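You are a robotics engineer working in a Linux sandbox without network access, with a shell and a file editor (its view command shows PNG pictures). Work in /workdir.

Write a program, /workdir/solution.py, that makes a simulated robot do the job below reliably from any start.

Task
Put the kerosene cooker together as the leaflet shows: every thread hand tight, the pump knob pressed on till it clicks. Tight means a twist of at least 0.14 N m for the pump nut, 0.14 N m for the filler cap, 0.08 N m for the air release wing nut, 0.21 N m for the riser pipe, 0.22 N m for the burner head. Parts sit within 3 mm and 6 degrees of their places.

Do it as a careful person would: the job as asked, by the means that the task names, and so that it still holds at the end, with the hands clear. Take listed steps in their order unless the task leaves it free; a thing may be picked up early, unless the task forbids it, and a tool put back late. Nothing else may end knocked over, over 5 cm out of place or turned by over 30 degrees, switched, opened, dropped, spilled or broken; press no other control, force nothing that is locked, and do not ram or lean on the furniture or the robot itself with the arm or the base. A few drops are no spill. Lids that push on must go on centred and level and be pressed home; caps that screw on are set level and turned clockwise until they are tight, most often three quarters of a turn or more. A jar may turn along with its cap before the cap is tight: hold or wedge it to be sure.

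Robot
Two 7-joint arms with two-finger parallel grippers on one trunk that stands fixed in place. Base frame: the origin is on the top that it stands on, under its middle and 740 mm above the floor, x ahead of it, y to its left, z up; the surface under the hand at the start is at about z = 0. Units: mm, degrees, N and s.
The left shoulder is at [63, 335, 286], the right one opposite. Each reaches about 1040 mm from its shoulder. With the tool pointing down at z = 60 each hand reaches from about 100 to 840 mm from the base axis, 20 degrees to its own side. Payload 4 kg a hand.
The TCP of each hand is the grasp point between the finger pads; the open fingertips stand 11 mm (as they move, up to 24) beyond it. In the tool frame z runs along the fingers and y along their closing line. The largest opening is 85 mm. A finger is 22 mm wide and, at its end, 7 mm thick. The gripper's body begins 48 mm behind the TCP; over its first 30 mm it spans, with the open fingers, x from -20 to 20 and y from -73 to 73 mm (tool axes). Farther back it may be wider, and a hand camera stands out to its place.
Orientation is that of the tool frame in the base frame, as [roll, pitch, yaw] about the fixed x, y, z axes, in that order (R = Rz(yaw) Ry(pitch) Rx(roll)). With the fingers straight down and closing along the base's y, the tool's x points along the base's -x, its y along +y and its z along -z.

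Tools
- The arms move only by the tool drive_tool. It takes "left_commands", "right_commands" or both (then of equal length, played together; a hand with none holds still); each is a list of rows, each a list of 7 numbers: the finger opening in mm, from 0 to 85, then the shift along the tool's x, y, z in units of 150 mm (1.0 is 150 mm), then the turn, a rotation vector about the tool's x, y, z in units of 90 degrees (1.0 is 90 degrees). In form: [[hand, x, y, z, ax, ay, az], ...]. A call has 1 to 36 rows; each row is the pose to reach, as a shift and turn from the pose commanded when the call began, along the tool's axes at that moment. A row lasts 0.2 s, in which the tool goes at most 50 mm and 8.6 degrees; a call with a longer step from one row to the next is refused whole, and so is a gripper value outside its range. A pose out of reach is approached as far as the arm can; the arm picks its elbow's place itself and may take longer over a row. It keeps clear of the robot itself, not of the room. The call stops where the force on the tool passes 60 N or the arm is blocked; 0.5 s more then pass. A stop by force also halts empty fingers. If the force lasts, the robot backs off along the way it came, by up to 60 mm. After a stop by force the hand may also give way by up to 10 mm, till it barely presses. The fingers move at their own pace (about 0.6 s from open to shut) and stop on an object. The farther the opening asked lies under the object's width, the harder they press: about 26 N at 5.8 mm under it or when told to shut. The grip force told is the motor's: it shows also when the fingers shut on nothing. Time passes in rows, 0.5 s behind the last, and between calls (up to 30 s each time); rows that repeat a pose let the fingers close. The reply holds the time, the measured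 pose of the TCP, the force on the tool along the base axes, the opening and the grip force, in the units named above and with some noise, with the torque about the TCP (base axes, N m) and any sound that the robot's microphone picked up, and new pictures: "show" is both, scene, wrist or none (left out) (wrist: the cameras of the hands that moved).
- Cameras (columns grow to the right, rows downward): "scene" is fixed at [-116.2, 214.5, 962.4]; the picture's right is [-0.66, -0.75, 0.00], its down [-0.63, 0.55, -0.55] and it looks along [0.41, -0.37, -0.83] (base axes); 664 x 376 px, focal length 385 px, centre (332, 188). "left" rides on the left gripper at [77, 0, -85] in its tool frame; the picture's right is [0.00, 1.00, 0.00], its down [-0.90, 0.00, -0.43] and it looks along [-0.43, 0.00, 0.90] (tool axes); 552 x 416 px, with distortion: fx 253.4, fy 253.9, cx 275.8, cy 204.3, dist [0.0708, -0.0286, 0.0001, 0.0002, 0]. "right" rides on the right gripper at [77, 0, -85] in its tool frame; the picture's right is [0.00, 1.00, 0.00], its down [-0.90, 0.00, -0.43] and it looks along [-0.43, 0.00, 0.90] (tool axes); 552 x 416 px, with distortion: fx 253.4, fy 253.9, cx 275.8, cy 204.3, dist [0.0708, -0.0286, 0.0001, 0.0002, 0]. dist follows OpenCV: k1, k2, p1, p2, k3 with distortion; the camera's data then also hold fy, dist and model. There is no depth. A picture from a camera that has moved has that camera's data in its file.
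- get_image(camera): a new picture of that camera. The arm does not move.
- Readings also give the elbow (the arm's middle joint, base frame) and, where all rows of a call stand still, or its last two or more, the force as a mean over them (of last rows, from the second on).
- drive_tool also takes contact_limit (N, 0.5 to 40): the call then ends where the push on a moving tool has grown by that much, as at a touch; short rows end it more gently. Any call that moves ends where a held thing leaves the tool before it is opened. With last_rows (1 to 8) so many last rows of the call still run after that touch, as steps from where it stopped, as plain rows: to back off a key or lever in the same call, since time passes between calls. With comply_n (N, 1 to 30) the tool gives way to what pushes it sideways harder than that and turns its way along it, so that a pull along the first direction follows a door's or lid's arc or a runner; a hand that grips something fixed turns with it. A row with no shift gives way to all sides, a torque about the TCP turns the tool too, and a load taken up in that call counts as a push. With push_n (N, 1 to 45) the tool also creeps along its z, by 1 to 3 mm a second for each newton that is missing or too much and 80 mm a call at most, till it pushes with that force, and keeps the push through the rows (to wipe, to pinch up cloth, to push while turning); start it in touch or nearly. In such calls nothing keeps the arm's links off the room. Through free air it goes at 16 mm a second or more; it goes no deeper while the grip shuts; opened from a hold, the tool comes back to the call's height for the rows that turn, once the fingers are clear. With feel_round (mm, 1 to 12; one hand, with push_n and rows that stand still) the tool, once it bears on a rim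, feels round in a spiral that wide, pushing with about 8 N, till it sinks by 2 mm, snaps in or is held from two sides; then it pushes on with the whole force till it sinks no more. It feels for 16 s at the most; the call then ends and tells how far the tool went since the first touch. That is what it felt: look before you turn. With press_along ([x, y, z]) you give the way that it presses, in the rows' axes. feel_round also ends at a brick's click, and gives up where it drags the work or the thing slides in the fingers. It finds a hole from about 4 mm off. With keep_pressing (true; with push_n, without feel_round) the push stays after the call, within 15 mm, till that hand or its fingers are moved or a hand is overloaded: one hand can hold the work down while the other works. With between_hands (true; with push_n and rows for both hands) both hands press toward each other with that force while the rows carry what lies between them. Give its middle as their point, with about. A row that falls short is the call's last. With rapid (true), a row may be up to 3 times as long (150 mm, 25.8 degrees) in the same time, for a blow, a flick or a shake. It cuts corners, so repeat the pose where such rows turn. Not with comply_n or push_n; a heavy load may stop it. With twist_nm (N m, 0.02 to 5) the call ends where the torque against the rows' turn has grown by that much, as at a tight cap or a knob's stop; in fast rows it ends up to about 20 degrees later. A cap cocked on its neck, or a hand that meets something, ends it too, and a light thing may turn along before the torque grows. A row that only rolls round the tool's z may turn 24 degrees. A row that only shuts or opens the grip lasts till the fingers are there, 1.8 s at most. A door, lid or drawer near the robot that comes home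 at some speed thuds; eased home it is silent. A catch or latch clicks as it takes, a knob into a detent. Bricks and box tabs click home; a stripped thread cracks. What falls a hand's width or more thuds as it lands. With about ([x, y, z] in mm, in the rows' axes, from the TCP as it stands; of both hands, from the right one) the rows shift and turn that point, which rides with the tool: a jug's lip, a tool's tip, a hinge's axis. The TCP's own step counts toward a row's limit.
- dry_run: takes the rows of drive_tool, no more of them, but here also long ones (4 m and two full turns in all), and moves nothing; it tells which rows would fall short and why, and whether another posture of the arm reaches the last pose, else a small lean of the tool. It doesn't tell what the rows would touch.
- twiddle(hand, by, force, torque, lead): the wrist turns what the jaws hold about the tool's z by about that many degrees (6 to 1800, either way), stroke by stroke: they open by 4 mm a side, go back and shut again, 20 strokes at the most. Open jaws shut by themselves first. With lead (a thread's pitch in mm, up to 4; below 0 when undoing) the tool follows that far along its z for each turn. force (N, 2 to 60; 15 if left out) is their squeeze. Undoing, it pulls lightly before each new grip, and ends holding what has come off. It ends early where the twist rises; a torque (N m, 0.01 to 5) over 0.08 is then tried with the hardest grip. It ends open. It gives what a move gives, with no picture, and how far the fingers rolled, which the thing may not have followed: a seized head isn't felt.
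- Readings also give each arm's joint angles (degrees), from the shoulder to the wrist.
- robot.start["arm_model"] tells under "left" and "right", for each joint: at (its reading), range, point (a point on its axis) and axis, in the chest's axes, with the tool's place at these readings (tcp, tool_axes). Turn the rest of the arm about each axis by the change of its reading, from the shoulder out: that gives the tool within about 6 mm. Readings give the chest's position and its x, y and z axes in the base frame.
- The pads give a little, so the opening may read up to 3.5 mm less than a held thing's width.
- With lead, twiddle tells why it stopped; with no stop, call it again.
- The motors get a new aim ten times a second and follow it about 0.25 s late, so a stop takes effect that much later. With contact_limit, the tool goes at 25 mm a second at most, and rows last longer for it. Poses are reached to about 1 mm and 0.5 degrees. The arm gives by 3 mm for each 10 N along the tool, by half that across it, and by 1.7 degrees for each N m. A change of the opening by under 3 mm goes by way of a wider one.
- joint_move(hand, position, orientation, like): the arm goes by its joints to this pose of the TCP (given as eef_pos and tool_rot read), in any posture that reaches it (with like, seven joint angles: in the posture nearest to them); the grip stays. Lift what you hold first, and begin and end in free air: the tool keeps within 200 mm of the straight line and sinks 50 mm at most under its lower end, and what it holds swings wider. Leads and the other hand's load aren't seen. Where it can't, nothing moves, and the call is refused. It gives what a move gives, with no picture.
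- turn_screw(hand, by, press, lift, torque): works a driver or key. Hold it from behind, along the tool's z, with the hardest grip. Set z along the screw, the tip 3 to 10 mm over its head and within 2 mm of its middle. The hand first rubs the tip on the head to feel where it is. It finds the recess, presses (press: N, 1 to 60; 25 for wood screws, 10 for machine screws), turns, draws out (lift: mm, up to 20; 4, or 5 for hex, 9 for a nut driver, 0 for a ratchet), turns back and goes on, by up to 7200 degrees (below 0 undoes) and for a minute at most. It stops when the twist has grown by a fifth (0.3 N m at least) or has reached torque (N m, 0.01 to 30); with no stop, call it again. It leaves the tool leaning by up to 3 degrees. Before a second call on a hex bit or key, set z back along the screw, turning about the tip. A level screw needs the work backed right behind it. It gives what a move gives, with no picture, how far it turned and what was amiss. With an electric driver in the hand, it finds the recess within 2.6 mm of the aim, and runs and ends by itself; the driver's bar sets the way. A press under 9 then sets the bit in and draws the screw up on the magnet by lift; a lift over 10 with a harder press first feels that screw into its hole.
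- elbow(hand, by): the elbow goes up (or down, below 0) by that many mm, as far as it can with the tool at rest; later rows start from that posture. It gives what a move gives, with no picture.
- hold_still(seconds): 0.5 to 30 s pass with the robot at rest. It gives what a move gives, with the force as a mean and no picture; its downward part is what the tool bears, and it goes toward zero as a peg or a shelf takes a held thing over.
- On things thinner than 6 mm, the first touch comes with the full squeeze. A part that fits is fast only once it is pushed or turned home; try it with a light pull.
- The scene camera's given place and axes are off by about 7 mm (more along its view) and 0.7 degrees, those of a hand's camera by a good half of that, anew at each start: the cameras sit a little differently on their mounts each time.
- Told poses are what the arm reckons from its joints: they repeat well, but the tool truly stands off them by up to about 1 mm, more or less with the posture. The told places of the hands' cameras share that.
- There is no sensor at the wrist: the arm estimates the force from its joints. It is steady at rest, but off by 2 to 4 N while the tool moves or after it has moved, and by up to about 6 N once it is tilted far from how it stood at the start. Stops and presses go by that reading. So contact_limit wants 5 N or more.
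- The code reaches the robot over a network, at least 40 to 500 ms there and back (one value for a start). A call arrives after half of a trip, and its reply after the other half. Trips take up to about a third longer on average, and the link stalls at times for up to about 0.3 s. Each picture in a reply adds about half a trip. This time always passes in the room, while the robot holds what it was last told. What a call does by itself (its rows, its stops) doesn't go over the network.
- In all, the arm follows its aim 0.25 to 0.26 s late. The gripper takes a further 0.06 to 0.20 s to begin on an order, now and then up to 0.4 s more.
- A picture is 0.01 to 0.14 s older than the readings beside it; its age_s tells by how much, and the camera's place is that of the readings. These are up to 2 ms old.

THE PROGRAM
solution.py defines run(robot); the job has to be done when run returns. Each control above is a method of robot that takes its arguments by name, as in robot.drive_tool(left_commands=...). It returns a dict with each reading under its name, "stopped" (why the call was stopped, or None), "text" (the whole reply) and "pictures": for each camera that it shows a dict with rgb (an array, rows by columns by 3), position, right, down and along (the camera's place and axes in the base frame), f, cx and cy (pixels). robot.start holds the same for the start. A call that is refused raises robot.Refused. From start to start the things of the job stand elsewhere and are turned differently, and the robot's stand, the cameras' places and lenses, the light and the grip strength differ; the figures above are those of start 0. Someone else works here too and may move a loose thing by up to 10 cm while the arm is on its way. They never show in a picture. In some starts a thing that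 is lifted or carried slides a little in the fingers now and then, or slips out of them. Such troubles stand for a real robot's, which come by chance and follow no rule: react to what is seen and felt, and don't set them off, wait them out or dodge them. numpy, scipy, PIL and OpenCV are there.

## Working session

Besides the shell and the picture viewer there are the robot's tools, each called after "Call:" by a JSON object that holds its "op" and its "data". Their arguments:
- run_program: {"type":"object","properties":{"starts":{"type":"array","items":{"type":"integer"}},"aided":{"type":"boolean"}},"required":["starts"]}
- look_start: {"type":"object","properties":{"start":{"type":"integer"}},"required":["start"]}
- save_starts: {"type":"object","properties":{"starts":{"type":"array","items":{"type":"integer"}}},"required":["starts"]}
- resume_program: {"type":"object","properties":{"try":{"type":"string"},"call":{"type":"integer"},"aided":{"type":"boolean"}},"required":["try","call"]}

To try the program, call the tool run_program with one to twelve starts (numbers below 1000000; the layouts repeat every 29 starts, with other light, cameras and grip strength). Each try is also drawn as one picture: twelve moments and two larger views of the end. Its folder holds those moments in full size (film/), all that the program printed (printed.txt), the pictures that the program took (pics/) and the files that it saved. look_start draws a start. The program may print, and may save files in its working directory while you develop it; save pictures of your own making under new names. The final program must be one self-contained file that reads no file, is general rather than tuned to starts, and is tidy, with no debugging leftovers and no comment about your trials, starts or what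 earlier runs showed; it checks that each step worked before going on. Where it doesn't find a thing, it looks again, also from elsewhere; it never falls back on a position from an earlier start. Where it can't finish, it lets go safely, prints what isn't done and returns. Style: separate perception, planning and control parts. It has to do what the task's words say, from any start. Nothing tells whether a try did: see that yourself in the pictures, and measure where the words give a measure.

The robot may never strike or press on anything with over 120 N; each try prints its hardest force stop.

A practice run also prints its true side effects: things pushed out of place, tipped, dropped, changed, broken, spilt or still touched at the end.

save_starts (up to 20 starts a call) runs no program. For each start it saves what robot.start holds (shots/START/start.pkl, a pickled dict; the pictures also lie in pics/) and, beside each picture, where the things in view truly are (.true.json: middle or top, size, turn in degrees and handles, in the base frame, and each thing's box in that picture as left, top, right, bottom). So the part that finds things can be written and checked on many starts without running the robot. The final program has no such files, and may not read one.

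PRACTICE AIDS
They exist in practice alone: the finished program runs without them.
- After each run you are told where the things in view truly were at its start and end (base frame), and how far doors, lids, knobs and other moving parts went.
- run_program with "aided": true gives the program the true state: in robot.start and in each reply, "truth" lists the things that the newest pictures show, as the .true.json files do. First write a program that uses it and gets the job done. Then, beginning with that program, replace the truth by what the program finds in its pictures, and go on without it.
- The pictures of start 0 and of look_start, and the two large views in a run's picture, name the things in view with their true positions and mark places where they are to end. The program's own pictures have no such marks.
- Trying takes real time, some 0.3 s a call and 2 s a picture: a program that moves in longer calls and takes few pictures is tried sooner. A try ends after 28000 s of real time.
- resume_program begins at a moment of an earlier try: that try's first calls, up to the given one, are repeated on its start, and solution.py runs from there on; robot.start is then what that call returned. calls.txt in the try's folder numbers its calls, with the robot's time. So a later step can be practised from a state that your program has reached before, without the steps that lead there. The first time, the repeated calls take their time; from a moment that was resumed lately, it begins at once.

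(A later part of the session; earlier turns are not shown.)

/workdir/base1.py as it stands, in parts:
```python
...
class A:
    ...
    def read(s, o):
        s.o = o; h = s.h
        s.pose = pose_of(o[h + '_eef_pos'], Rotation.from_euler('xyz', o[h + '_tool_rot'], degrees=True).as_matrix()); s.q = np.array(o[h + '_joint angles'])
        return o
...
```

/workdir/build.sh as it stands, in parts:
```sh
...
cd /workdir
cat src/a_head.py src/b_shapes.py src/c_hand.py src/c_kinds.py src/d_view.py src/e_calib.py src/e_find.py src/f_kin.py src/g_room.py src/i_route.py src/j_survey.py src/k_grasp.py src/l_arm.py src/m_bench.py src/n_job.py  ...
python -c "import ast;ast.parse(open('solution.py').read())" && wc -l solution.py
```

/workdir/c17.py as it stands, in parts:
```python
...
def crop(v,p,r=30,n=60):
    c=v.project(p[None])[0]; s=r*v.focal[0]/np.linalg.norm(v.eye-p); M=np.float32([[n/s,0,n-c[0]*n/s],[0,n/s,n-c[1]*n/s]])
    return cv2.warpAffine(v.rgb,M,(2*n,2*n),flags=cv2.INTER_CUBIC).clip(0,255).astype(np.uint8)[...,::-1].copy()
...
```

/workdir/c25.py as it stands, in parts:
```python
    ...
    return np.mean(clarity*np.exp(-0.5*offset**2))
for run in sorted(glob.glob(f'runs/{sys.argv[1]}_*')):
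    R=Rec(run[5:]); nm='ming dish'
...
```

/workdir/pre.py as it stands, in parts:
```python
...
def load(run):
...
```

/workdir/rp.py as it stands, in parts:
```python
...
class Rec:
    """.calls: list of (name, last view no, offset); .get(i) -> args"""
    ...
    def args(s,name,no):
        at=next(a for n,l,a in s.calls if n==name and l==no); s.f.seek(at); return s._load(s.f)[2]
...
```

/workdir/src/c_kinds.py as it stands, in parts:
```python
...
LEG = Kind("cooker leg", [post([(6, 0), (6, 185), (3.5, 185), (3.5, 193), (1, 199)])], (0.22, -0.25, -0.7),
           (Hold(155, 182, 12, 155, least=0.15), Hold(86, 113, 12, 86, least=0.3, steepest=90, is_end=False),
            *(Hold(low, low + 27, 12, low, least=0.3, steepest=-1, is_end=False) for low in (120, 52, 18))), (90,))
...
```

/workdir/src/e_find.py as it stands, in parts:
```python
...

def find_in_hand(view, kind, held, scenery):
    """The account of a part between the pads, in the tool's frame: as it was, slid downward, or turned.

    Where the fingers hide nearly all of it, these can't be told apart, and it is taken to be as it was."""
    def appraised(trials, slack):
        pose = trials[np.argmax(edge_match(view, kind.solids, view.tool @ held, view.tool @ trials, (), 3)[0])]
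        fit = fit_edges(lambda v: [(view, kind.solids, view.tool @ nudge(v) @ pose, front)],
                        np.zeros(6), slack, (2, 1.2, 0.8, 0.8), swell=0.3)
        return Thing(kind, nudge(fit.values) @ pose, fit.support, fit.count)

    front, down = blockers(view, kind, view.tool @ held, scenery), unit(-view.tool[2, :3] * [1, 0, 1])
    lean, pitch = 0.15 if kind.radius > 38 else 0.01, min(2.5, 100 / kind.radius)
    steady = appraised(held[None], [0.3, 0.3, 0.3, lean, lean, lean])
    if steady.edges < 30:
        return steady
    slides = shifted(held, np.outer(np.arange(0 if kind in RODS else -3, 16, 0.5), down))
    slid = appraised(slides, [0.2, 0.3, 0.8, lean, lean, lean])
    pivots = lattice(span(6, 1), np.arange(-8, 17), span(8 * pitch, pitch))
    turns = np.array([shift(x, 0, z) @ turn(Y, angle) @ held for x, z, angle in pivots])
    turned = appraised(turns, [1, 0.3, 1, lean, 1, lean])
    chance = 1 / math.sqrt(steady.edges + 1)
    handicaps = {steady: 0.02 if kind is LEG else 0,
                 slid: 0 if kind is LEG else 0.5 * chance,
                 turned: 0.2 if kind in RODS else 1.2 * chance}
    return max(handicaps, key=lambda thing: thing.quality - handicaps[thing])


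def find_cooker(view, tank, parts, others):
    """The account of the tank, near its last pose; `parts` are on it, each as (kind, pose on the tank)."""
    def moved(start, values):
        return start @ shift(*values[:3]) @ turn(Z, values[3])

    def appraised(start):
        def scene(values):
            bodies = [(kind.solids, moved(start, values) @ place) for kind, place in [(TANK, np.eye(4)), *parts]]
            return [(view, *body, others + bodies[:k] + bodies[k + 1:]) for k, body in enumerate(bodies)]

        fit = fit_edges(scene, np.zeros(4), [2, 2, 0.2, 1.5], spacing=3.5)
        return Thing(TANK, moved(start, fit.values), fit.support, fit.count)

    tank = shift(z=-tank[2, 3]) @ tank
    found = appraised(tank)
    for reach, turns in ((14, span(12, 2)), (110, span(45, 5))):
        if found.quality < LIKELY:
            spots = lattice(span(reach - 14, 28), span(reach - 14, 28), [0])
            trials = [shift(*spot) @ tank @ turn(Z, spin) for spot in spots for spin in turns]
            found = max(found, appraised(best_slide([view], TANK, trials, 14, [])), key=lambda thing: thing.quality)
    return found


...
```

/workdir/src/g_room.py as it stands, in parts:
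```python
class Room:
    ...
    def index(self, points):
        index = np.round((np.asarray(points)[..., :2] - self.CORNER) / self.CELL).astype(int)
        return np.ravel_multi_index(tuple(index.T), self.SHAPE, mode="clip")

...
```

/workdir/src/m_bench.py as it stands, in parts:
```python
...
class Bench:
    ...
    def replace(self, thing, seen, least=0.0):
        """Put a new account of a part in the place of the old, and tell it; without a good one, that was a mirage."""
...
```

View /workdir/runs/033_start133/film.png

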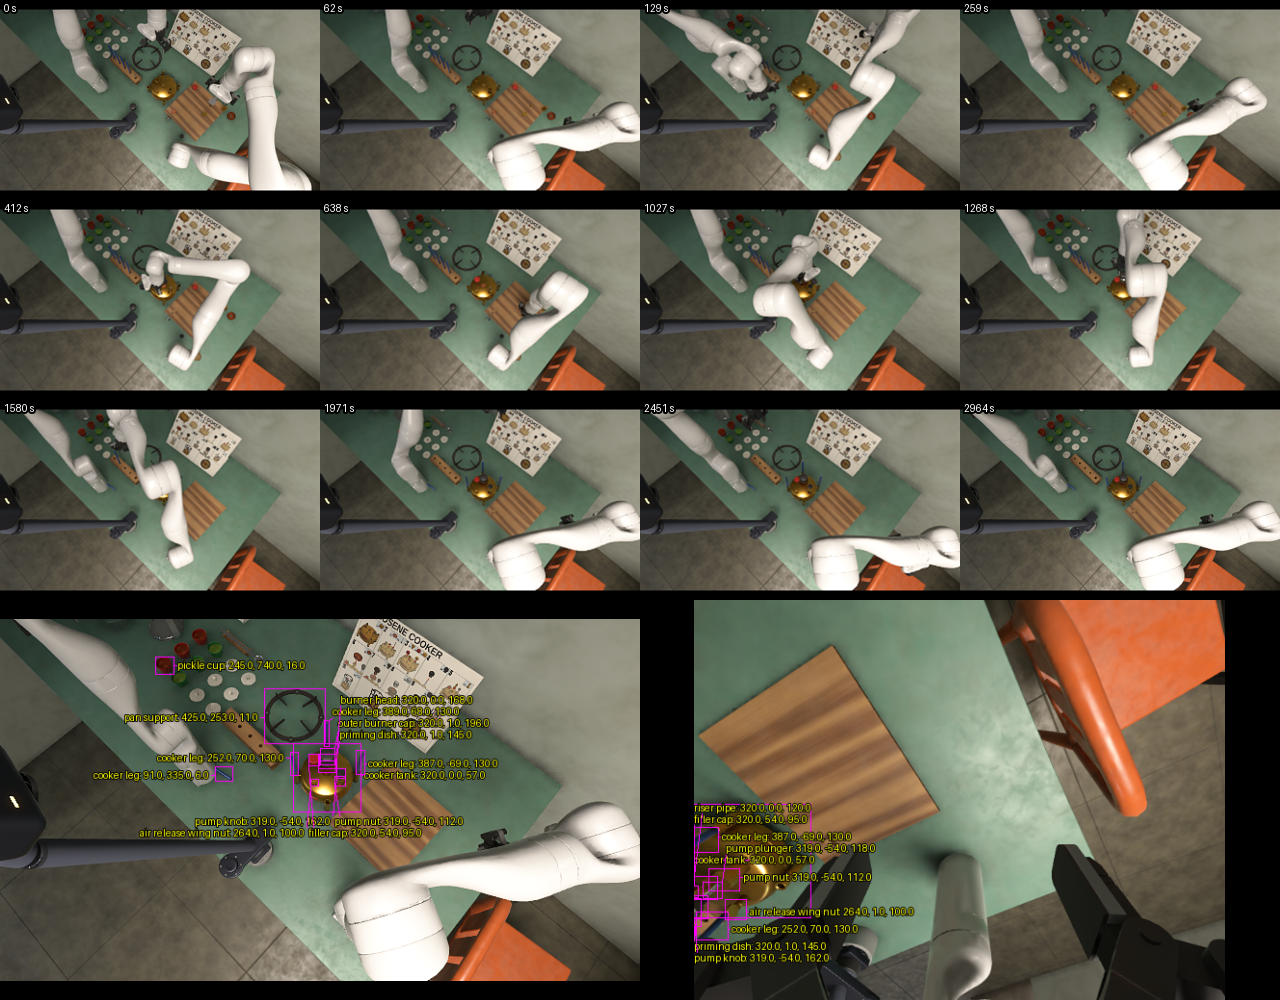

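```bash
cd /workdir; md5sum solution.py; ls runs/033_start133 runs/033_start133/film; ls runs/033_start133/pics | wc -l; ls runs/033_start133/pics | tail -5; tail -150 runs/033_start133/calls.txt | awk '{printf "%s:%s:%s ", $1,$2,substr($4,1,5)}'; echo; cat runs/033_start133/pics/$(ls runs/033_start133/pics | grep json | tail -1)
```

```text
b3a7abdc0c7efa4392dfdde1b8147f8f  solution.py
runs/033_start133:
calls.txt
film
film.png
pics
printed.txt
solution.py

runs/033_start133/film:
00_0s.png
01_62s.png
02_129s.png
03_259s.png
04_412s.png
05_638s.png
06_1027s.png
07_1268s.png
08_1580s.png
09_1971s.png
10_2451s.png
11_2964s.png
442
920_right.png
922_left.json
922_left.png
925_left.json
925_left.png
759:2247.7:drive 760:2256.5:joint 761:2259.4:joint 762:2260.4:drive 763:2263.9:joint 764:2265.0:drive 765:2268.6:joint 766:2269.6:drive 767:2275.0:joint 768:2276.0:drive 769:2288.8:joint 770:2289.8:drive 771:2302.6:joint 772:2303.6:drive 773:2316.5:joint 774:2317.5:drive 775:2322.6:joint 776:2327.3:joint 777:2330.8:joint 778:2331.9:drive 779:2335.8:joint 780:2339.1:joint 781:2340.1:drive 782:2345.5:joint 783:2346.5:drive 784:2372.0:joint 785:2373.0:drive 786:2376.6:joint 787:2377.6:drive 788:2380.1:joint 789:2381.1:drive 790:2385.6:joint 791:2386.7:drive 792:2390.9:joint 793:2391.9:drive 794:2405.0:joint 795:2406.6:drive 796:2407.6:drive 797:2409.5:drive 798:2413.9:joint 799:2415.0:drive 800:2428.3:joint 801:2429.3:drive 802:2451.0:joint 803:2455.6:joint 804:2456.6:drive 805:2458.2:drive 806:2459.2:drive 807:2468.9:joint 808:2470.0:drive 809:2471.0:drive 810:2480.4:joint 811:2481.4:drive 812:2486.7:joint 813:2487.8:drive 814:2506.3:joint 815:2507.3:drive 816:2510.3:joint 817:2511.3:drive 818:2514.4:joint 819:2515.4:drive 820:2518.5:joint 821:2519.5:drive 822:2526.6:joint 823:2533.3:joint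 824:2534.3:drive 825:2547.2:joint 826:2548.2:drive 827:2561.0:joint 828:2562.0:drive 829:2574.8:joint 830:2575.8:drive 831:2589.2:joint 832:2590.2:drive 833:2595.6:joint 834:2602.4:joint 835:2609.1:joint 836:2610.1:drive 837:2619.0:joint 838:2627.5:joint 839:2628.6:drive 840:2641.3:joint 841:2642.3:drive 842:2669.8:joint 843:2670.8:drive 844:2674.4:joint 845:2675.5:drive 846:2678.8:joint 847:2679.8:drive 848:2688.5:joint 849:2689.5:drive 850:2691.4:drive 851:2694.0:joint 852:2695.0:drive 853:2698.6:joint 854:2699.6:drive 855:2702.8:joint 856:2703.8:drive 857:2711.0:joint 858:2717.8:joint 859:2718.8:drive 860:2745.3:joint 861:2750.9:joint 862:2756.9:joint 863:2759.2:joint 864:2760.6:drive 865:2769.8:joint 866:2774.0:joint 867:2775.9:drive 868:2782.8:joint 869:2785.9:joint 870:2792.1:joint 871:2794.4:drive 872:2801.5:joint 873:2803.0:drive 874:2810.9:joint 875:2814.8:joint 876:2817.4:drive 877:2824.6:joint 878:2827.4:joint 879:2834.3:joint 880:2836.4:drive 881:2843.4:joint 882:2845.2:drive 883:2851.9:joint 884:2855.3:joint 885:2857.8:joint 886:2864.8:joint 887:2868.0:joint 888:2876.3:joint 889:2879.0:joint 890:2886.6:joint 891:2888.2:drive 892:2895.3:joint 893:2898.2:joint 894:2900.5:joint 895:2907.4:joint 896:2909.9:joint 897:2918.1:joint 898:2920.7:joint 899:2927.1:joint 900:2929.0:drive 901:2936.0:joint 902:2939.2:joint 903:2941.7:joint 904:2947.8:joint 905:2951.6:joint 906:2954.5:joint 907:2960.8:joint 908:2963.5:joint 
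{"position": [67.8, -159.0, 398.7], "right": [-0.3097, -0.9508, -0.0019], "down": [-0.8581, 0.2786, 0.4313], "along": [-0.4095, 0.1351, -0.9022], "f": 253.4, "cx": 275.8, "cy": 204.3, "fy": 253.9, "dist": [0.0708, -0.0286, 0.0001, 0.0002, 0], "model": "radial", "age_s": 0.128}
```

```bash
cd /workdir; python - <<'E'
import json,glob,numpy as np,re
calls={int(l.split()[0]):l.split()[1] for l in open('runs/033_start133/calls.txt') if l[0].isdigit() or l.strip()[:1].isdigit()}
fs=sorted(glob.glob('runs/033_start133/pics/*.json'),key=lambda f:int(re.findall(r'/(\d+)_',f)[-1]))
for f in fs:
    n=int(re.findall(r'/(\d+)_',f)[-1])
    if 520<n<680:
        j=json.load(open(f)); print(f.split('/')[-1][:-5],j['position'],np.round(j['along'],2).tolist())
E
awk '$1>=520 && $1<=660 {printf "%s:%s:%s ", $1,$2,substr($4,1,1)}' runs/033_start133/calls.txt
```

```text
521_right [409.2, 48.8, 305.7] [-0.58, -0.33, -0.75]
526_right [420.5, 55.6, 322.3] [-0.57, -0.33, -0.75]
529_left [295.7, 456.0, 389.5] [-0.22, -0.37, -0.9]
532_left [322.7, 462.3, 384.3] [-0.33, -0.35, -0.88]
534_left [309.6, 448.7, 313.4] [-0.3, -0.32, -0.9]
540_left [444.7, -123.5, 362.6] [-0.31, 0.31, -0.9]
542_left [442.9, -122.6, 345.4] [-0.3, 0.31, -0.9]
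547_left [443.6, -121.8, 337.6] [-0.31, 0.3, -0.9]
551_left [291.2, 168.7, 388.7] [-0.22, 0.38, -0.9]
554_left [290.1, 170.1, 313.9] [-0.22, 0.37, -0.9]
559_left [443.9, 13.3, 363.0] [-0.3, 0.31, -0.9]
561_left [445.1, 13.2, 346.4] [-0.31, 0.3, -0.9]
566_left [443.6, 13.5, 344.7] [-0.3, 0.3, -0.91]
570_left [291.1, 224.8, 389.8] [-0.22, 0.37, -0.91]
572_left [291.6, 223.7, 314.3] [-0.22, 0.37, -0.91]
577_left [290.6, 1.8, 362.6] [-0.22, 0.38, -0.9]
579_left [289.9, 2.8, 346.4] [-0.21, 0.37, -0.9]
598_left [290.4, 2.8, 367.7] [-0.21, 0.37, -0.9]
600_left [290.1, 3.0, 348.3] [-0.21, 0.37, -0.9]
618_left [291.0, 3.7, 367.5] [-0.21, 0.37, -0.9]
621_left [281.0, 18.8, 391.4] [-0.15, 0.27, -0.95]
623_left [281.6, 19.3, 375.0] [-0.14, 0.26, -0.96]
632_left [281.5, 19.9, 391.8] [-0.15, 0.27, -0.95]
634_left [282.2, 18.8, 374.1] [-0.15, 0.26, -0.95]
643_left [305.1, 204.1, 333.2] [-0.21, 0.37, -0.9]
665_right [304.4, 284.0, 400.5] [-0.21, -0.16, -0.96]
668_right [286.1, 348.8, 294.8] [-0.14, -0.41, -0.9]
671_right [312.6, 217.4, 294.9] [-0.28, 0.33, -0.9]
675_left [329.4, 320.2, 389.2] [-0.42, 0.11, -0.9]
677_left [328.1, 318.8, 314.2] [-0.41, 0.11, -0.9]
520:1379.5:d 521:1382.7:d 522:1386.2:j 523:1387.2:d 524:1389.6:d 525:1390.7:d 526:1392.7:d 527:1396.7:d 528:1398.4:d 529:1399.4:d 530:1403.3:d 531:1404.9:d 532:1405.9:d 533:1410.0:d 534:1411.6:d 535:1412.6:d 536:1416.1:d 537:1417.5:d 538:1418.5:d 539:1421.2:d 540:1422.6:d 541:1425.1:d 542:1426.9:d 543:1427.9:d 544:1430.1:d 545:1431.1:d 546:1433.0:d 547:1437.1:d 548:1438.8:d 549:1439.8:d 550:1444.0:d 551:1445.6:d 552:1446.7:d 553:1450.6:d 554:1452.2:d 555:1453.2:d 556:1457.2:d 557:1458.8:d 558:1459.8:d 559:1461.8:d 560:1463.2:d 561:1465.8:d 562:1467.8:d 563:1468.8:d 564:1472.2:d 565:1475.3:j 566:1476.3:d 567:1478.7:d 568:1479.7:d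 569:1481.6:d 570:1483.2:d 571:1500.7:d 572:1502.0:d 573:1503.5:d 574:1506.0:d 575:1507.9:d 576:1508.8:d 577:1511.3:d 578:1512.3:d 579:1514.3:d 580:1516.0:d 581:1533.4:d 582:1534.8:d 583:1536.3:d 584:1538.7:d 585:1541.4:j 586:1543.6:d 587:1544.7:d 588:1546.1:d 589:1547.6:d 590:1548.6:d 591:1549.6:d 592:1551.2:d 593:1552.2:d 594:1553.2:d 595:1554.7:d 596:1555.8:d 597:1556.7:d 598:1558.2:d 599:1559.2:d 600:1560.2:d 601:1561.6:d 602:1562.8:d 603:1564.5:d 604:1573.3:j 605:1576.1:j 606:1579.0:j 607:1580.3:d 608:1581.3:d 609:1584.1:j 610:1585.7:d 611:1586.7:d 612:1594.2:j 613:1595.8:d 614:1596.8:d 615:1613.3:j 616:1617.5:j 617:1618.7:d 618:1619.7:d 619:1621.5:d 620:1622.5:d 621:1625.8:d 622:1627.2:d 623:1628.6:d 624:1631.3:j 625:1636.6:j 626:1638.4:d 627:1639.4:d 628:1641.9:d 629:1643.0:d 630:1645.0:d 631:1651.3:d 632:1653.0:d 633:1654.7:d 634:1655.7:d 635:1660.1:j 636:1661.7:d 637:1667.6:j 638:1669.2:d 639:1670.2:d 640:1675.5:j 641:1676.6:d 642:1685.9:j 643:1686.9:d 644:1691.7:j 645:1692.8:d 646:1697.7:j 647:1698.7:d 648:1703.5:j 649:1704.5:d 650:1709.3:j 651:1710.3:d 652:1715.1:j 653:1716.1:d 654:1728.9:j 655:1729.9:d 656:1739.2:j 657:1740.2:d 658:1749.1:j 659:1750.1:d 660:1752.4:j 
```

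```bash
cd /workdir; python - <<'E'
from PIL import Image, ImageDraw
ims=[]
for s in range(132,144):
    im=Image.open(f'runs/033_start{s}/film.png').convert('RGB').crop((0,619,640,981)).resize((512,290))
    ImageDraw.Draw(im).text((4,4),str(s),fill=(0,255,255)); ims.append(im)
o=Image.new('RGB',(512*3,290*4))
for k,im in enumerate(ims): o.paste(im,(512*(k%3),290*(k//3)))
o.save('/tmp/ends.png')
import glob
ims=[]
for s in range(132,144):
    f=sorted(glob.glob(f'runs/033_start{s}/film/11_*.png'))[0]
    im=Image.open(f).convert('RGB').resize((512,290)); ImageDraw.Draw(im).text((4,4),str(s),fill=(0,255,255)); ims.append(im)
for k,im in enumerate(ims): o.paste(im,(512*(k%3),290*(k//3)))
o.save('/tmp/ends.png')
E
```

```text
(no output)
```

View /tmp/ends.png

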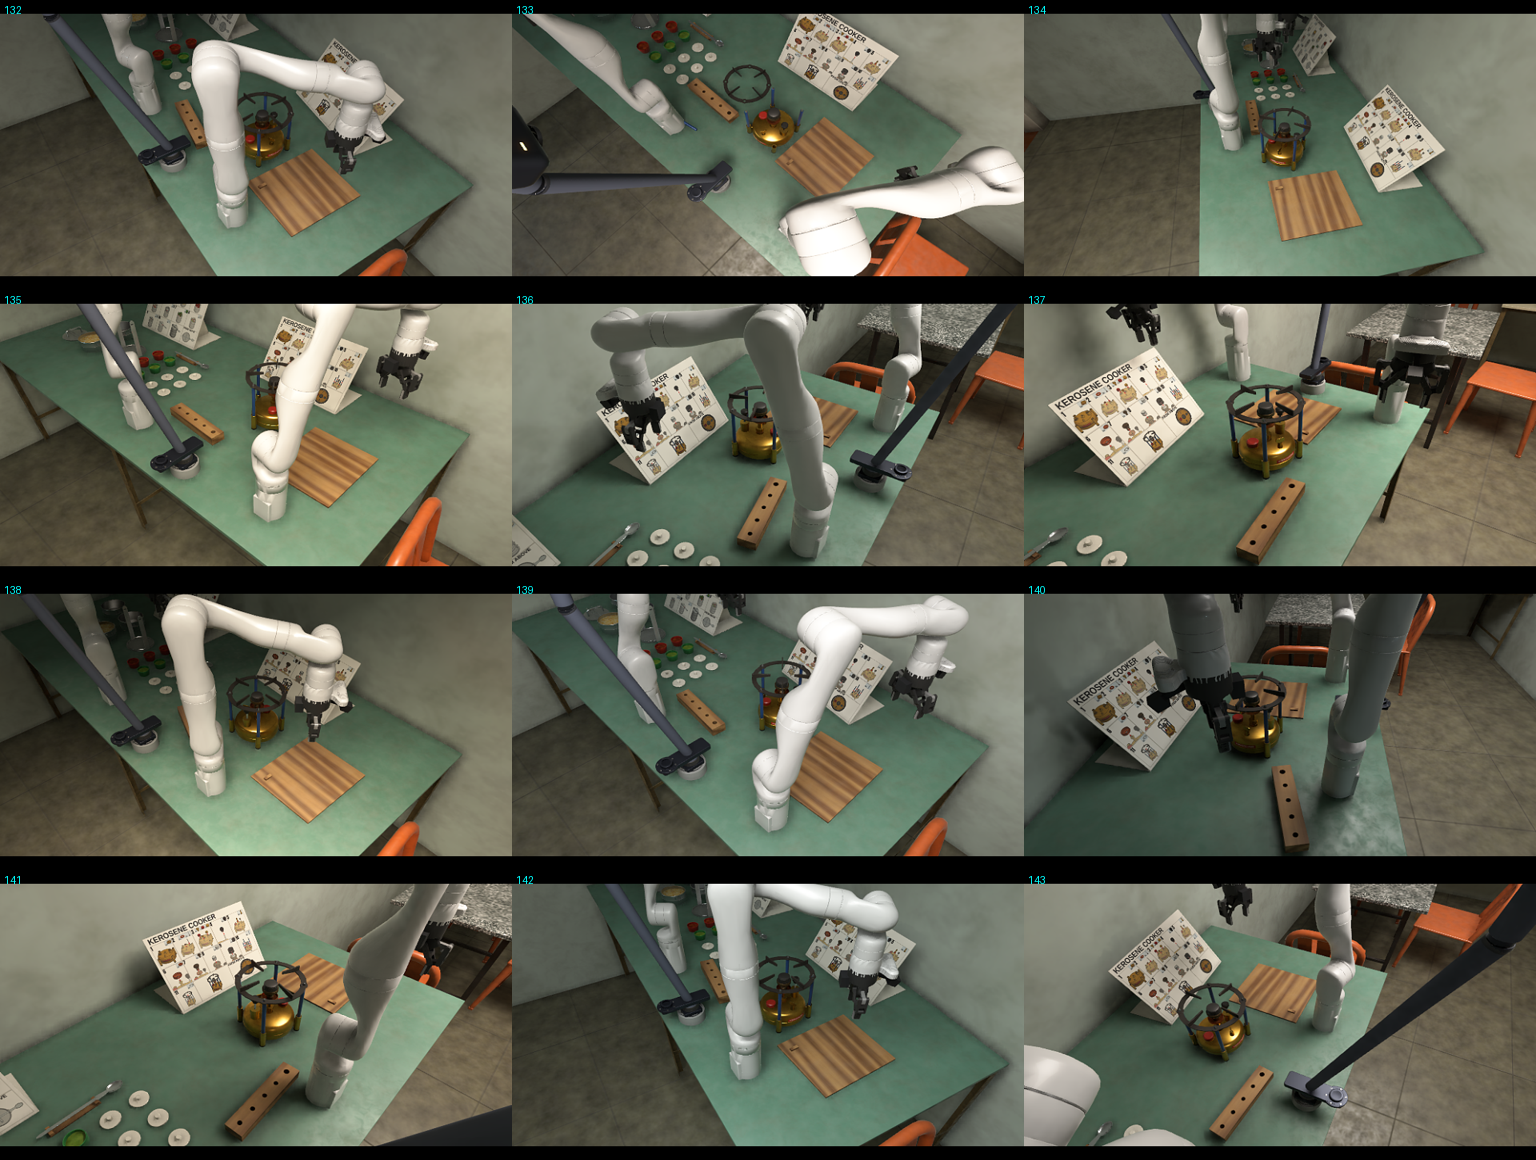

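```bash
cd /workdir; python - <<'E'
from PIL import Image, ImageDraw
names=['559_left','572_left','577_left','579_left','598_left','600_left','618_left','621_left','623_left','634_left','643_left','665_right']
o=Image.new('RGB',(460*4,347*3))
for k,n in enumerate(names):
    im=Image.open(f'runs/033_start133/pics/{n}.png').convert('RGB').resize((460,347)); ImageDraw.Draw(im).text((4,4),n,fill=(255,255,0)); o.paste(im,(460*(k%4),347*(k//4)))
o.save('/tmp/v.png')
E
grep -n "SETBACK\|==\|SEARCH" runs/031_start104/log.txt | tail -9; awk '/== cooker leg/{c++} c>=1 && c<=1' runs/031_start104/log.txt | cut -c1-200 | head -70
```

```text
444:1823.0 #603 SETBACK the right arm refused a move (it found no way there; nothing moved) None call<swing<follow<travel<approach<set_down
456:1864.7 #621 SETBACK it slipped out of the fingers [ 619.3 -308.8   33.4] call<drive<glide<lift<take
457:1864.7 #621 SEARCH outer burner cap [ 619.3 -308.8   33.4]
478:1917.9 #644 == cooker leg cpu 374 mem 460 06:19:05
537:2089.1 #725 SETBACK it doesn't go on None insert<mount
562:2152.3 #756 == cooker leg cpu 397 mem 460 06:25:25
579:2189.3 #774 == cooker leg cpu 401 mem 460 06:26:15
596:2225.7 #793 == cooker leg cpu 404 mem 460 06:27:00
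613:2260.2 #812 == pan support cpu 407 mem 460 06:27:46
1917.9 #644 == cooker leg cpu 374 mem 460 06:19:05
1917.9 #644   plan ('L', np.float64(1.3), 'lean 0', None) 1.0s
1923.2 #645   went left [252.8 340.6 305.2] 1 tres 0.0 [ -6. -16.  -2. 120.  -1.  76. -55.]
1925.4 #647   find_again v146 ooker leg q0.47 n110 [254.7 338.3 105.5] t0.4 moved [ 1.1 -0.6 -0. ]  0.1s
1925.4 #647   followed ooker leg q0.47 n110 [254.7 338.3 105.5] t0.4 1
1927.7 #649   find_again v147 ooker leg q0.56 n238 [254.5 337.7 105.4] t0.8 moved [-0.2 -0.6 -0.1]  0.1s
1927.7 #649   followed ooker leg q0.56 n238 [254.5 337.7 105.4] t0.8 2
1930.5 #650   probe 10 False left 1.1 part  [1.7, -1.2, -0.4]
1934.5 #652   lifted 11.5 31.4 [  0.1  -0.  178.3]
1938.6 #653   went right [ 465.6 -438.7  335. ] 1 tres 0.0 [-15.  15.   0.  84.  -0.  81.   0.]
1942.1 #654   went left [383.8 -76.  278.3] 1 tres 0.0 [50. 30. -2. 71.  1. 79. -4.]
1942.8 #655   find_in_hand v148 q0.68 n132 d[-0.   0.  -0.1] r[-0. -0. -0.] at [383.9 -76.3 199.7]  0.3s
1942.8 #655   find_cooker v148 q0.63 n313 d[-1.1  0.8 -0. ] at [317.7  -3.3   0. ] -92.8  0.4s
1945.6 #657   find_in_hand v149 q0.67 n133 d[-0.   0.1  0.1] r[-0. -0.  0.] at [382.2 -75.2 181.3]  0.3s
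1945.6 #657   find_cooker v149 q0.61 n316 d[-0.2 -0.2  0. ] at [317.5  -3.5   0. ] -92.9  0.3s
1950.9 #659   probe 6 True left 31.2 part [383.4 -75.2  54.5] [0.5, -1.6, 1.6]
1956.7 #662   probe 6 True left 32.2 part [382.1 -73.6  54.5] [1.9, -1.0, 0.9]
1962.4 #665   probe 6 True left 31.5 part [385.  -76.1  54.5] [1.0, 0.6, 1.2]
1967.4 #668   probe 6 True left 35.0 part [381.8 -72.6  57.7] [2.1, -2.4, -4.3]
1972.1 #671   probe 6 True left 42.3 part [385.8 -77.   63.4] [2.1, 0.6, -0.4]
1978.7 #674   went left [382.5 -75.5 278.3] 2 tres 0.0 [50. 30. -2. 72.  1. 79. -4.]
1979.5 #675   find_in_hand v150 q0.66 n134 d[-0.   0.6  0.1] r[-0.1 -0.   0. ] at [382.4 -75.7 199.7]  0.3s
1979.5 #675   find_cooker v150 q0.64 n318 d[ 0.  0. -0.] at [317.6  -3.5   0. ] -92.9  0.4s
1982.2 #677   find_in_hand v151 q0.69 n134 d[-0.1  0.1  1.9] r[-0. -0.  0.] at [385.1 -78.7 192.8]  0.2s
1982.2 #677   find_cooker v151 q0.62 n300 d[ 0.1 -0.1  0. ] at [317.7  -3.6   0. ] -93.0  0.2s
1987.9 #679   went left [382.7 -75.5 280.3] 2 tres 0.0 [51. 30. -1. 71.  1. 79. -4.]
1988.7 #680   find_in_hand v152 q0.71 n134 d[ 0.  -0.2 -0. ] r[ 0.  0. -0.] at [382.9 -75.8 199.9]  0.3s
1988.7 #680   find_cooker v152 q0.63 n316 d[ 0.1 -0.  -0. ] at [317.8  -3.6   0. ] -93.0  0.4s
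1991.5 #682   find_in_hand v153 q0.72 n132 d[-0.1  0.2  1.2] r[-0.1 -0.   0. ] at [385.2 -79.1 192.2]  0.3s
1991.5 #682   find_cooker v153 q0.64 n300 d[-0.1 -0.   0. ] at [317.7  -3.6   0. ] -93.0  0.3s
1997.3 #684   went left [382.7 -75.7 281.4] 2 tres 0.0 [50. 30. -3. 71.  2. 79. -5.]
1998.1 #685   find_in_hand v154 q0.71 n135 d[-0.   0.1 15.5] r[-0. -0.  0.] at [382.9 -76.1 184.1]  0.3s
1998.1 #685   find_cooker v154 q0.62 n320 d[ 0.   0.1 -0. ] at [317.7  -3.5   0. ] -92.9  0.3s
2004.0 #687   went left [382.6 -75.6 296.9] 2 tres 0.0 [51. 29. -2. 69.  1. 81. -4.]
2004.8 #688   find_in_hand v155 q0.73 n137 d[-0.  -0.   4.4] r[-0. -0.  0.] at [383.1 -75.6 195.5]  0.2s
2004.8 #688   find_cooker v155 q0.63 n321 d[-0.1 -0.2 -0. ] at [317.6  -3.7  -0. ] -93.1  0.3s
2007.2 #690   find_in_hand v156 q0.71 n137 d[-0.1  0.1 -0.1] r[-0. -0.  0.] at [382.  -76.2 181.4]  0.3s
2007.2 #690   find_cooker v156 q0.62 n321 d[0.  0.2 0. ] at [317.6  -3.5   0. ] -93.0  0.4s
2010.8 #692   probe 6 True left 49.6 part [382.3 -74.   73.1] [1.1, -1.8, 0.7]
2014.1 #695   probe 6 True left 50.3 part [380.8 -72.2  73.3] [1.8, -1.9, 0.7]
2017.5 #698   probe 6 True left 50.1 part [383.8 -75.3  72.9] [0.0, -1.5, 0.3]
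2021.2 #701   probe 6 True left 47.0 part [380.8 -71.9  69.6] [-0.2, -2.1, 1.9]
2024.7 #704   probe 6 True left 48.9 part [385.4 -77.3  72.8] [0.6, -0.6, 0.7]
2029.3 #707   went left [382.4 -75.8 301.2] 2 tres 0.0 [50. 30. -3. 68.  2. 83. -5.]
2030.1 #708   find_in_hand v157 q0.80 n130 d[-19.2  -1.   -0.1] r[ 0.2 -5.8  0. ] at [376.7 -67.7 199.1]  0.2s
2030.1 #708   find_cooker v157 q0.62 n338 d[-0.1 -0.   0. ] at [317.5  -3.6   0. ] -93.0  0.2s
2032.6 #710   find_in_hand v158 q0.68 n132 d[ 0.   0.1 -0.1] r[0. 0. 0.] at [382.1 -76.1 182.1]  0.2s
2032.6 #710   find_cooker v158 q0.62 n297 d[-0.1  0.3  0. ] at [317.4  -3.3   0. ] -92.7  0.2s
2035.7 #712   probe 6 True left 48.6 part [383.6 -76.1  72.1] [-0.2, -2.2, 2.9]
2052.9 #713   felt [382.2 -76.7 272.7] {'stopped': None, "left joints allow a turn about the tool's z of": [220.0, -220.0], 'the left tool went since the first touch': [-0.6, -1.1, -1.4]}
2054.2 #714   probe 6 True left 47.7 part [383.7 -77.2  70.7] [2.1, -2.2, 1.4]
2059.2 #717   went left [381.9 -74.5 301.9] 2 tres 0.0 [48. 25. -5. 75.  3. 74. -6.]
2060.0 #718   find_in_hand v159 q0.69 n131 d[ 0.  -0.3  0.2] r[0.1 0.  0. ] at [381.5 -74.1 199.1]  0.3s
2060.0 #718   find_cooker v159 q0.62 n302 d[ 0.1 -0.2  0. ] at [317.5  -3.5   0. ] -92.8  0.3s
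2062.6 #720   find_in_hand v160 q0.68 n132 d[ 0.  -0.   0.2] r[0. 0. 0.] at [382.8 -75.1 181.8]  0.3s
2062.6 #720   find_cooker v160 q0.63 n299 d[0.2 0.2 0. ] at [317.7  -3.3   0. ] -92.7  0.3s
2066.1 #722   probe 6 True left 47.1 part [383.5 -75.5  70. ] [1.1, -1.7, 0.2]
2085.9 #723   felt [382.3 -75.3 226.6] {'stopped': None, "left joints allow a turn about the tool's z of": [230.0, -220.0], 'the left tool went since the first touch': [-0.5, -0.2, -0.9]}
2086.7 #724   probe 6 False left 1.5 part [384.2 -76.8  24.4] [1.7, 2.2, 10.2]
2089.1 #725 SETBACK it doesn't go on None insert<mount
2096.7 #728   went left [265.2 355.6 252.5] 3 tres 0.0 [ -8. -10.   0. 126.  -0.  64. -52.]
2097.5 #729   find_in_hand v161 q0.87 n133 d[-0.1 -0.1  0. ] r[ 0.1 -0.   0. ] at [259.5 346.7 150.4]  0.2s
2102.9 #731   probe 6 True left 13.4 part [254.3 337.2  13.6] [-1.6, -1.3, -0.2]
2105.2 #733   plan ('L', np.float64(3.0), 'lean 0', None) 3.1s
2109.7 #734   went left [271.2 366.2 303.8] 1 tres 0.0 [-14.  -9.   2. 115.  -4.  78. -72.]
2111.5 #736   find_again v162 ooker leg q0.48 n103 [254.9 336.9 106. ] t0.6 moved [-4.6 -9.5  0.6]  0.1s
2111.5 #736   followed ooker leg q0.48 n103 [254.9 336.9 106. ] t0.6 1
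2111.5 #736   plan ('L', np.float64(2.3), 'lean 0', None) 2.6s
2115.8 #737   went left [256.4 338.4 305.7] 1 tres 0.0 [ -7. -14.  -2. 119.  -1.  76. -55.]
2117.4 #739   find_again v163 ooker leg q0.52 n213 [254.4 336.8 106.1] t0.7 moved [-0.5 -0.1  0. ]  0.1s
```

View /tmp/v.png

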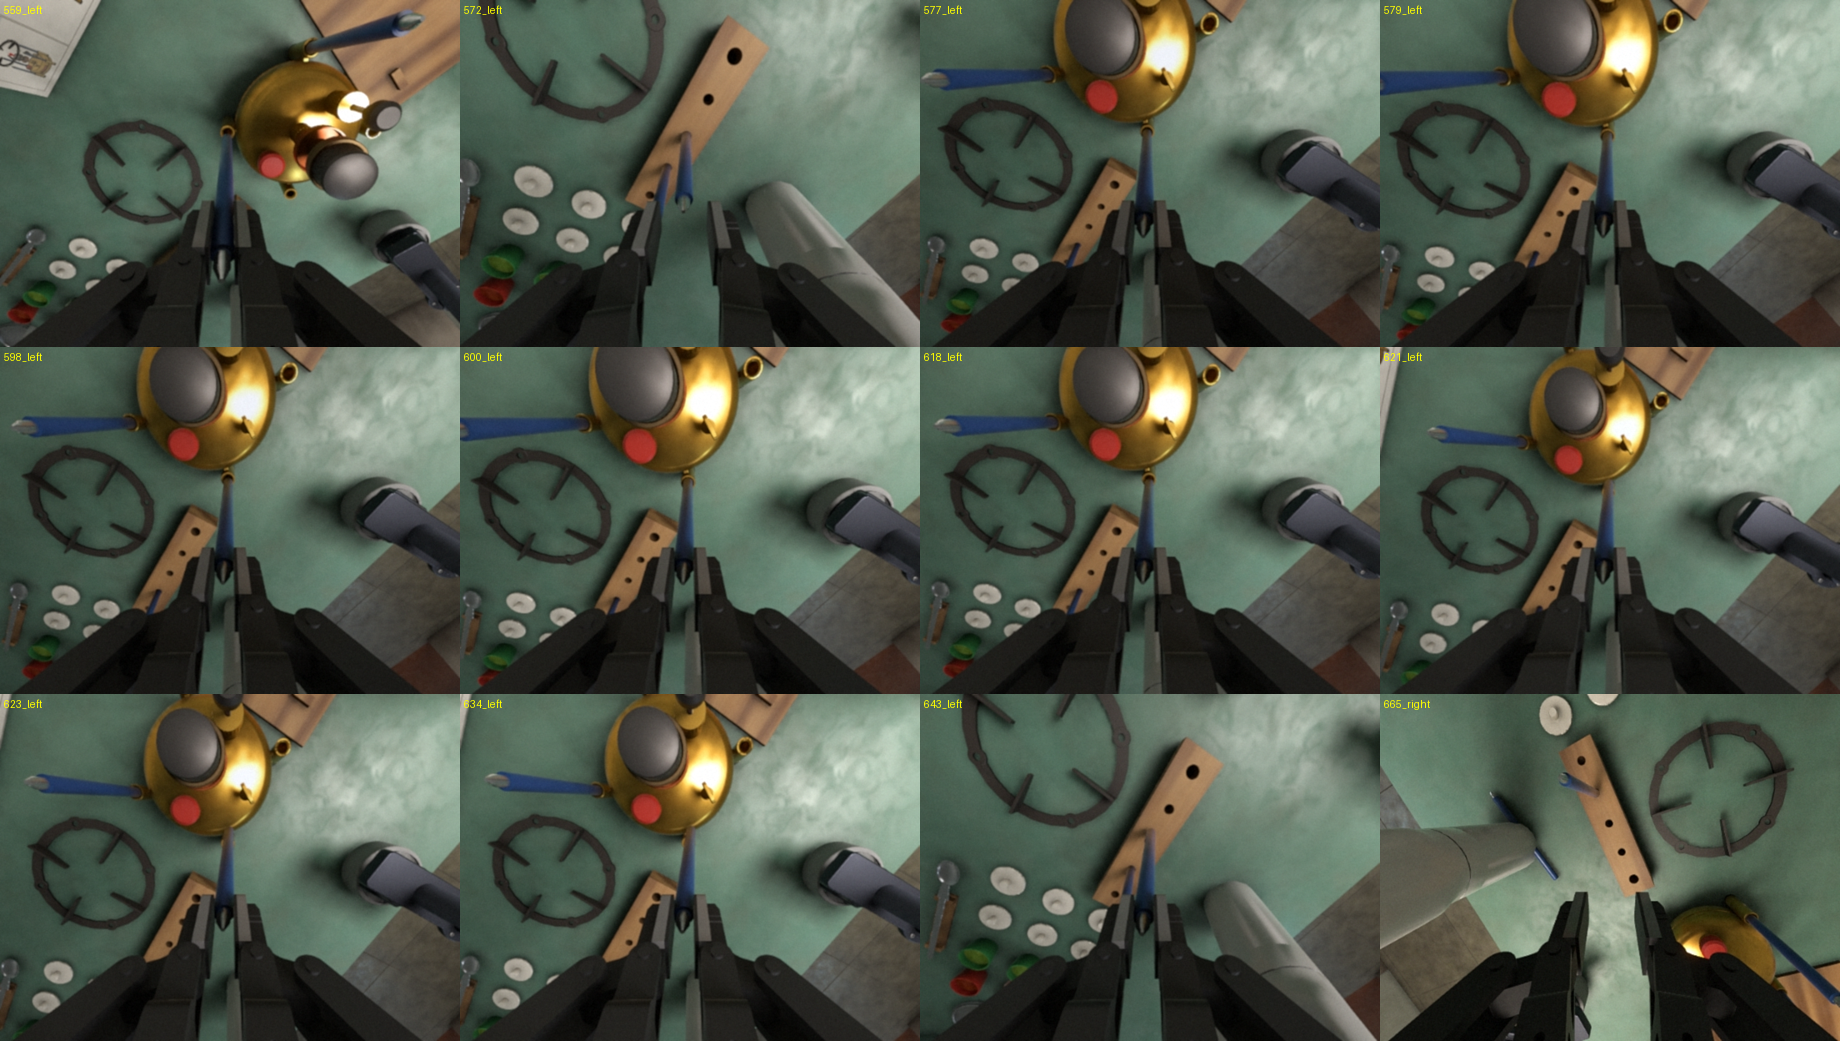

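```bash
cd /workdir; cat > c28.py <<'E'
import sys,glob,inspect
exec(open('rp.py').read())
src=open('src/e_find.py').read(); i=src.index('def find_in_hand'); j=src.index('def find_cooker')
exec(src[i:j].replace('def find_in_hand','def new_in_hand').replace("else -3, 16, 0.5)","else -3, 32 if kind is LEG else 16, 0.5)"))
for run in sorted(glob.glob(f'runs/{sys.argv[1]}_*')):
    R=Rec(run[5:]); log=open(run+'/log.txt').read()
    if '== cooker leg' not in log: continue
    part=log[log.index('== cooker leg'):].split('== pan support')[0]
    nos=[int(l.split('find_in_hand v')[1].split()[0]) for l in part.split('\n') if 'find_in_hand v' in l]
    out=[]
    for no in nos:
        v,k,held,sc=R.args('find_in_hand',no)
        a,b=find_in_hand(v,k,held,sc),new_in_hand(v,k,held,sc)
        da,db=(np.linalg.norm((t.pose-held)[:3,3]) for t in (a,b))
        if abs(da-db)>0.3 or da>2: out.append(f'v{no} z{held[2,3]:.0f} old {da:.1f} q{a.quality:.2f} n{a.edges} new {db:.1f} q{b.quality:.2f} n{b.edges}')
    print(run[5:],len(nos),*out,sep='\n    ',flush=True)
E
(timeout 150 python c28.py 031 > /tmp/a.txt 2>&1) & timeout 150 python c28.py 028 > /tmp/b.txt 2>&1; wait; cat /tmp/a.txt /tmp/b.txt | tr '\n' '|' | sed 's/|    \([0-9]*\)|/ (\1)|/g' | tr '|' '\n'
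```

```text
031_start104 (22)
    v148 z178 old 0.1 q0.68 n132 new 25.2 q0.74 n139
    v149 z178 old 0.1 q0.67 n133 new 25.2 q0.73 n124
    v150 z178 old 0.6 q0.66 n134 new 25.5 q0.71 n140
    v151 z178 old 2.0 q0.69 n134 new 22.4 q0.71 n136
    v152 z180 old 0.2 q0.71 n134 new 21.1 q0.72 n138
    v153 z180 old 1.2 q0.72 n132 new 21.5 q0.72 n136
    v154 z181 old 15.5 q0.71 n135 new 19.8 q0.71 n138
    v155 z197 old 4.4 q0.73 n137 new 0.1 q0.72 n134
    v157 z201 old 19.3 q0.80 n130 new 19.3 q0.80 n130
    v170 z179 old 2.1 q0.70 n133 new 2.1 q0.70 n133
031_start113 (6)
031_start115 (8)
031_start121 (8)
031_start122 (10)
    v106 z179 old 5.0 q0.71 n129 new 23.9 q0.80 n136
    v107 z184 old 15.5 q0.77 n127 new 18.8 q0.79 n128
    v108 z199 old 3.4 q0.82 n136 new 3.4 q0.82 n136
031_start123 (8)
031_start125 (8)
031_start127 (12)
    v124 z179 old 0.7 q0.72 n131 new 24.4 q0.81 n135
    v125 z179 old 2.7 q0.73 n130 new 24.1 q0.82 n121
    v126 z182 old 0.1 q0.74 n130 new 21.6 q0.83 n136
    v127 z182 old 2.7 q0.73 n134 new 2.7 q0.73 n134
    v128 z185 old 0.2 q0.74 n135 new 18.7 q0.81 n135
    v129 z185 old 0.3 q0.73 n135 new 18.6 q0.82 n126
031_start129 (8)
031_start130 (8)
028_start103 (9)
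028_start108 (8)
    v97 z174 old 2.0 q0.81 n107 new 2.0 q0.81 n107
028_start112 (8)
028_start116 (8)
    v108 z179 old 2.1 q0.66 n128 new 2.1 q0.66 n128
028_start117 (8)
    v103 z179 old 2.0 q0.61 n136 new 2.0 q0.61 n136
028_start118 (8)
028_start119 (10)
    v170 z179 old 30.8 q0.75 n129 new 30.8 q0.75 n129
028_start120 (8)
028_start124 (8)
028_start128 (8)
    v96 z179 old 2.4 q0.86 n127 new 2.4 q0.86 n127
```

```bash
cd /workdir; md5sum solution.py old/solution_033.py; grep -n "np.arange(0 if kind in RODS" -B8 -A8 src/e_find.py; grep -n "LEG: 20" -B3 -A3 src/c_kinds.py; cat build.sh
```

```text
b3a7abdc0c7efa4392dfdde1b8147f8f  solution.py
b3a7abdc0c7efa4392dfdde1b8147f8f  old/solution_033.py
516-                        np.zeros(6), slack, (2, 1.2, 0.8, 0.8), swell=0.3)
517-        return Thing(kind, nudge(fit.values) @ pose, fit.support, fit.count)
518-
519-    front, down = blockers(view, kind, view.tool @ held, scenery), unit(-view.tool[2, :3] * [1, 0, 1])
520-    lean, pitch = 0.15 if kind.radius > 38 else 0.01, min(2.5, 100 / kind.radius)
521-    steady = appraised(held[None], [0.3, 0.3, 0.3, lean, lean, lean])
522-    if steady.edges < 30:
523-        return steady
524:    slides = shifted(held, np.outer(np.arange(0 if kind in RODS else -3, 16, 0.5), down))
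525-    slid = appraised(slides, [0.2, 0.3, 0.8, lean, lean, lean])
526-    pivots = lattice(span(6, 1), np.arange(-8, 17), span(8 * pitch, pitch))
527-    turns = np.array([shift(x, 0, z) @ turn(Y, angle) @ held for x, z, angle in pivots])
528-    turned = appraised(turns, [1, 0.3, 1, lean, 1, lean])
529-    chance = 1 / math.sqrt(steady.edges + 1)
530-    handicaps = {steady: 0.02 if kind is LEG else 0,
531-                 slid: 0 if kind is LEG else 0.5 * chance,
532-                 turned: 0.2 if kind in RODS else 1.2 * chance}
177-    @property
178-    def give(self):
179-        """How much higher than that it may seem to stop."""
180:        return {WING_NUT: 5, KNOB: 8.5, PLUNGER: 20, LEG: 20}.get(self.kind, 2 if self.thread else 4)
181-
182-
183-STEPS = (
#!/bin/bash
# usage: build.sh [extra files]
cd /workdir
cat src/a_head.py src/b_shapes.py src/c_hand.py src/c_kinds.py src/d_view.py src/e_calib.py src/e_find.py src/f_kin.py src/g_room.py src/i_route.py src/j_survey.py src/k_grasp.py src/l_arm.py src/m_bench.py src/n_job.py "$@" > solution.py
python -c "import ast;ast.parse(open('solution.py').read())" && wc -l solution.py
```

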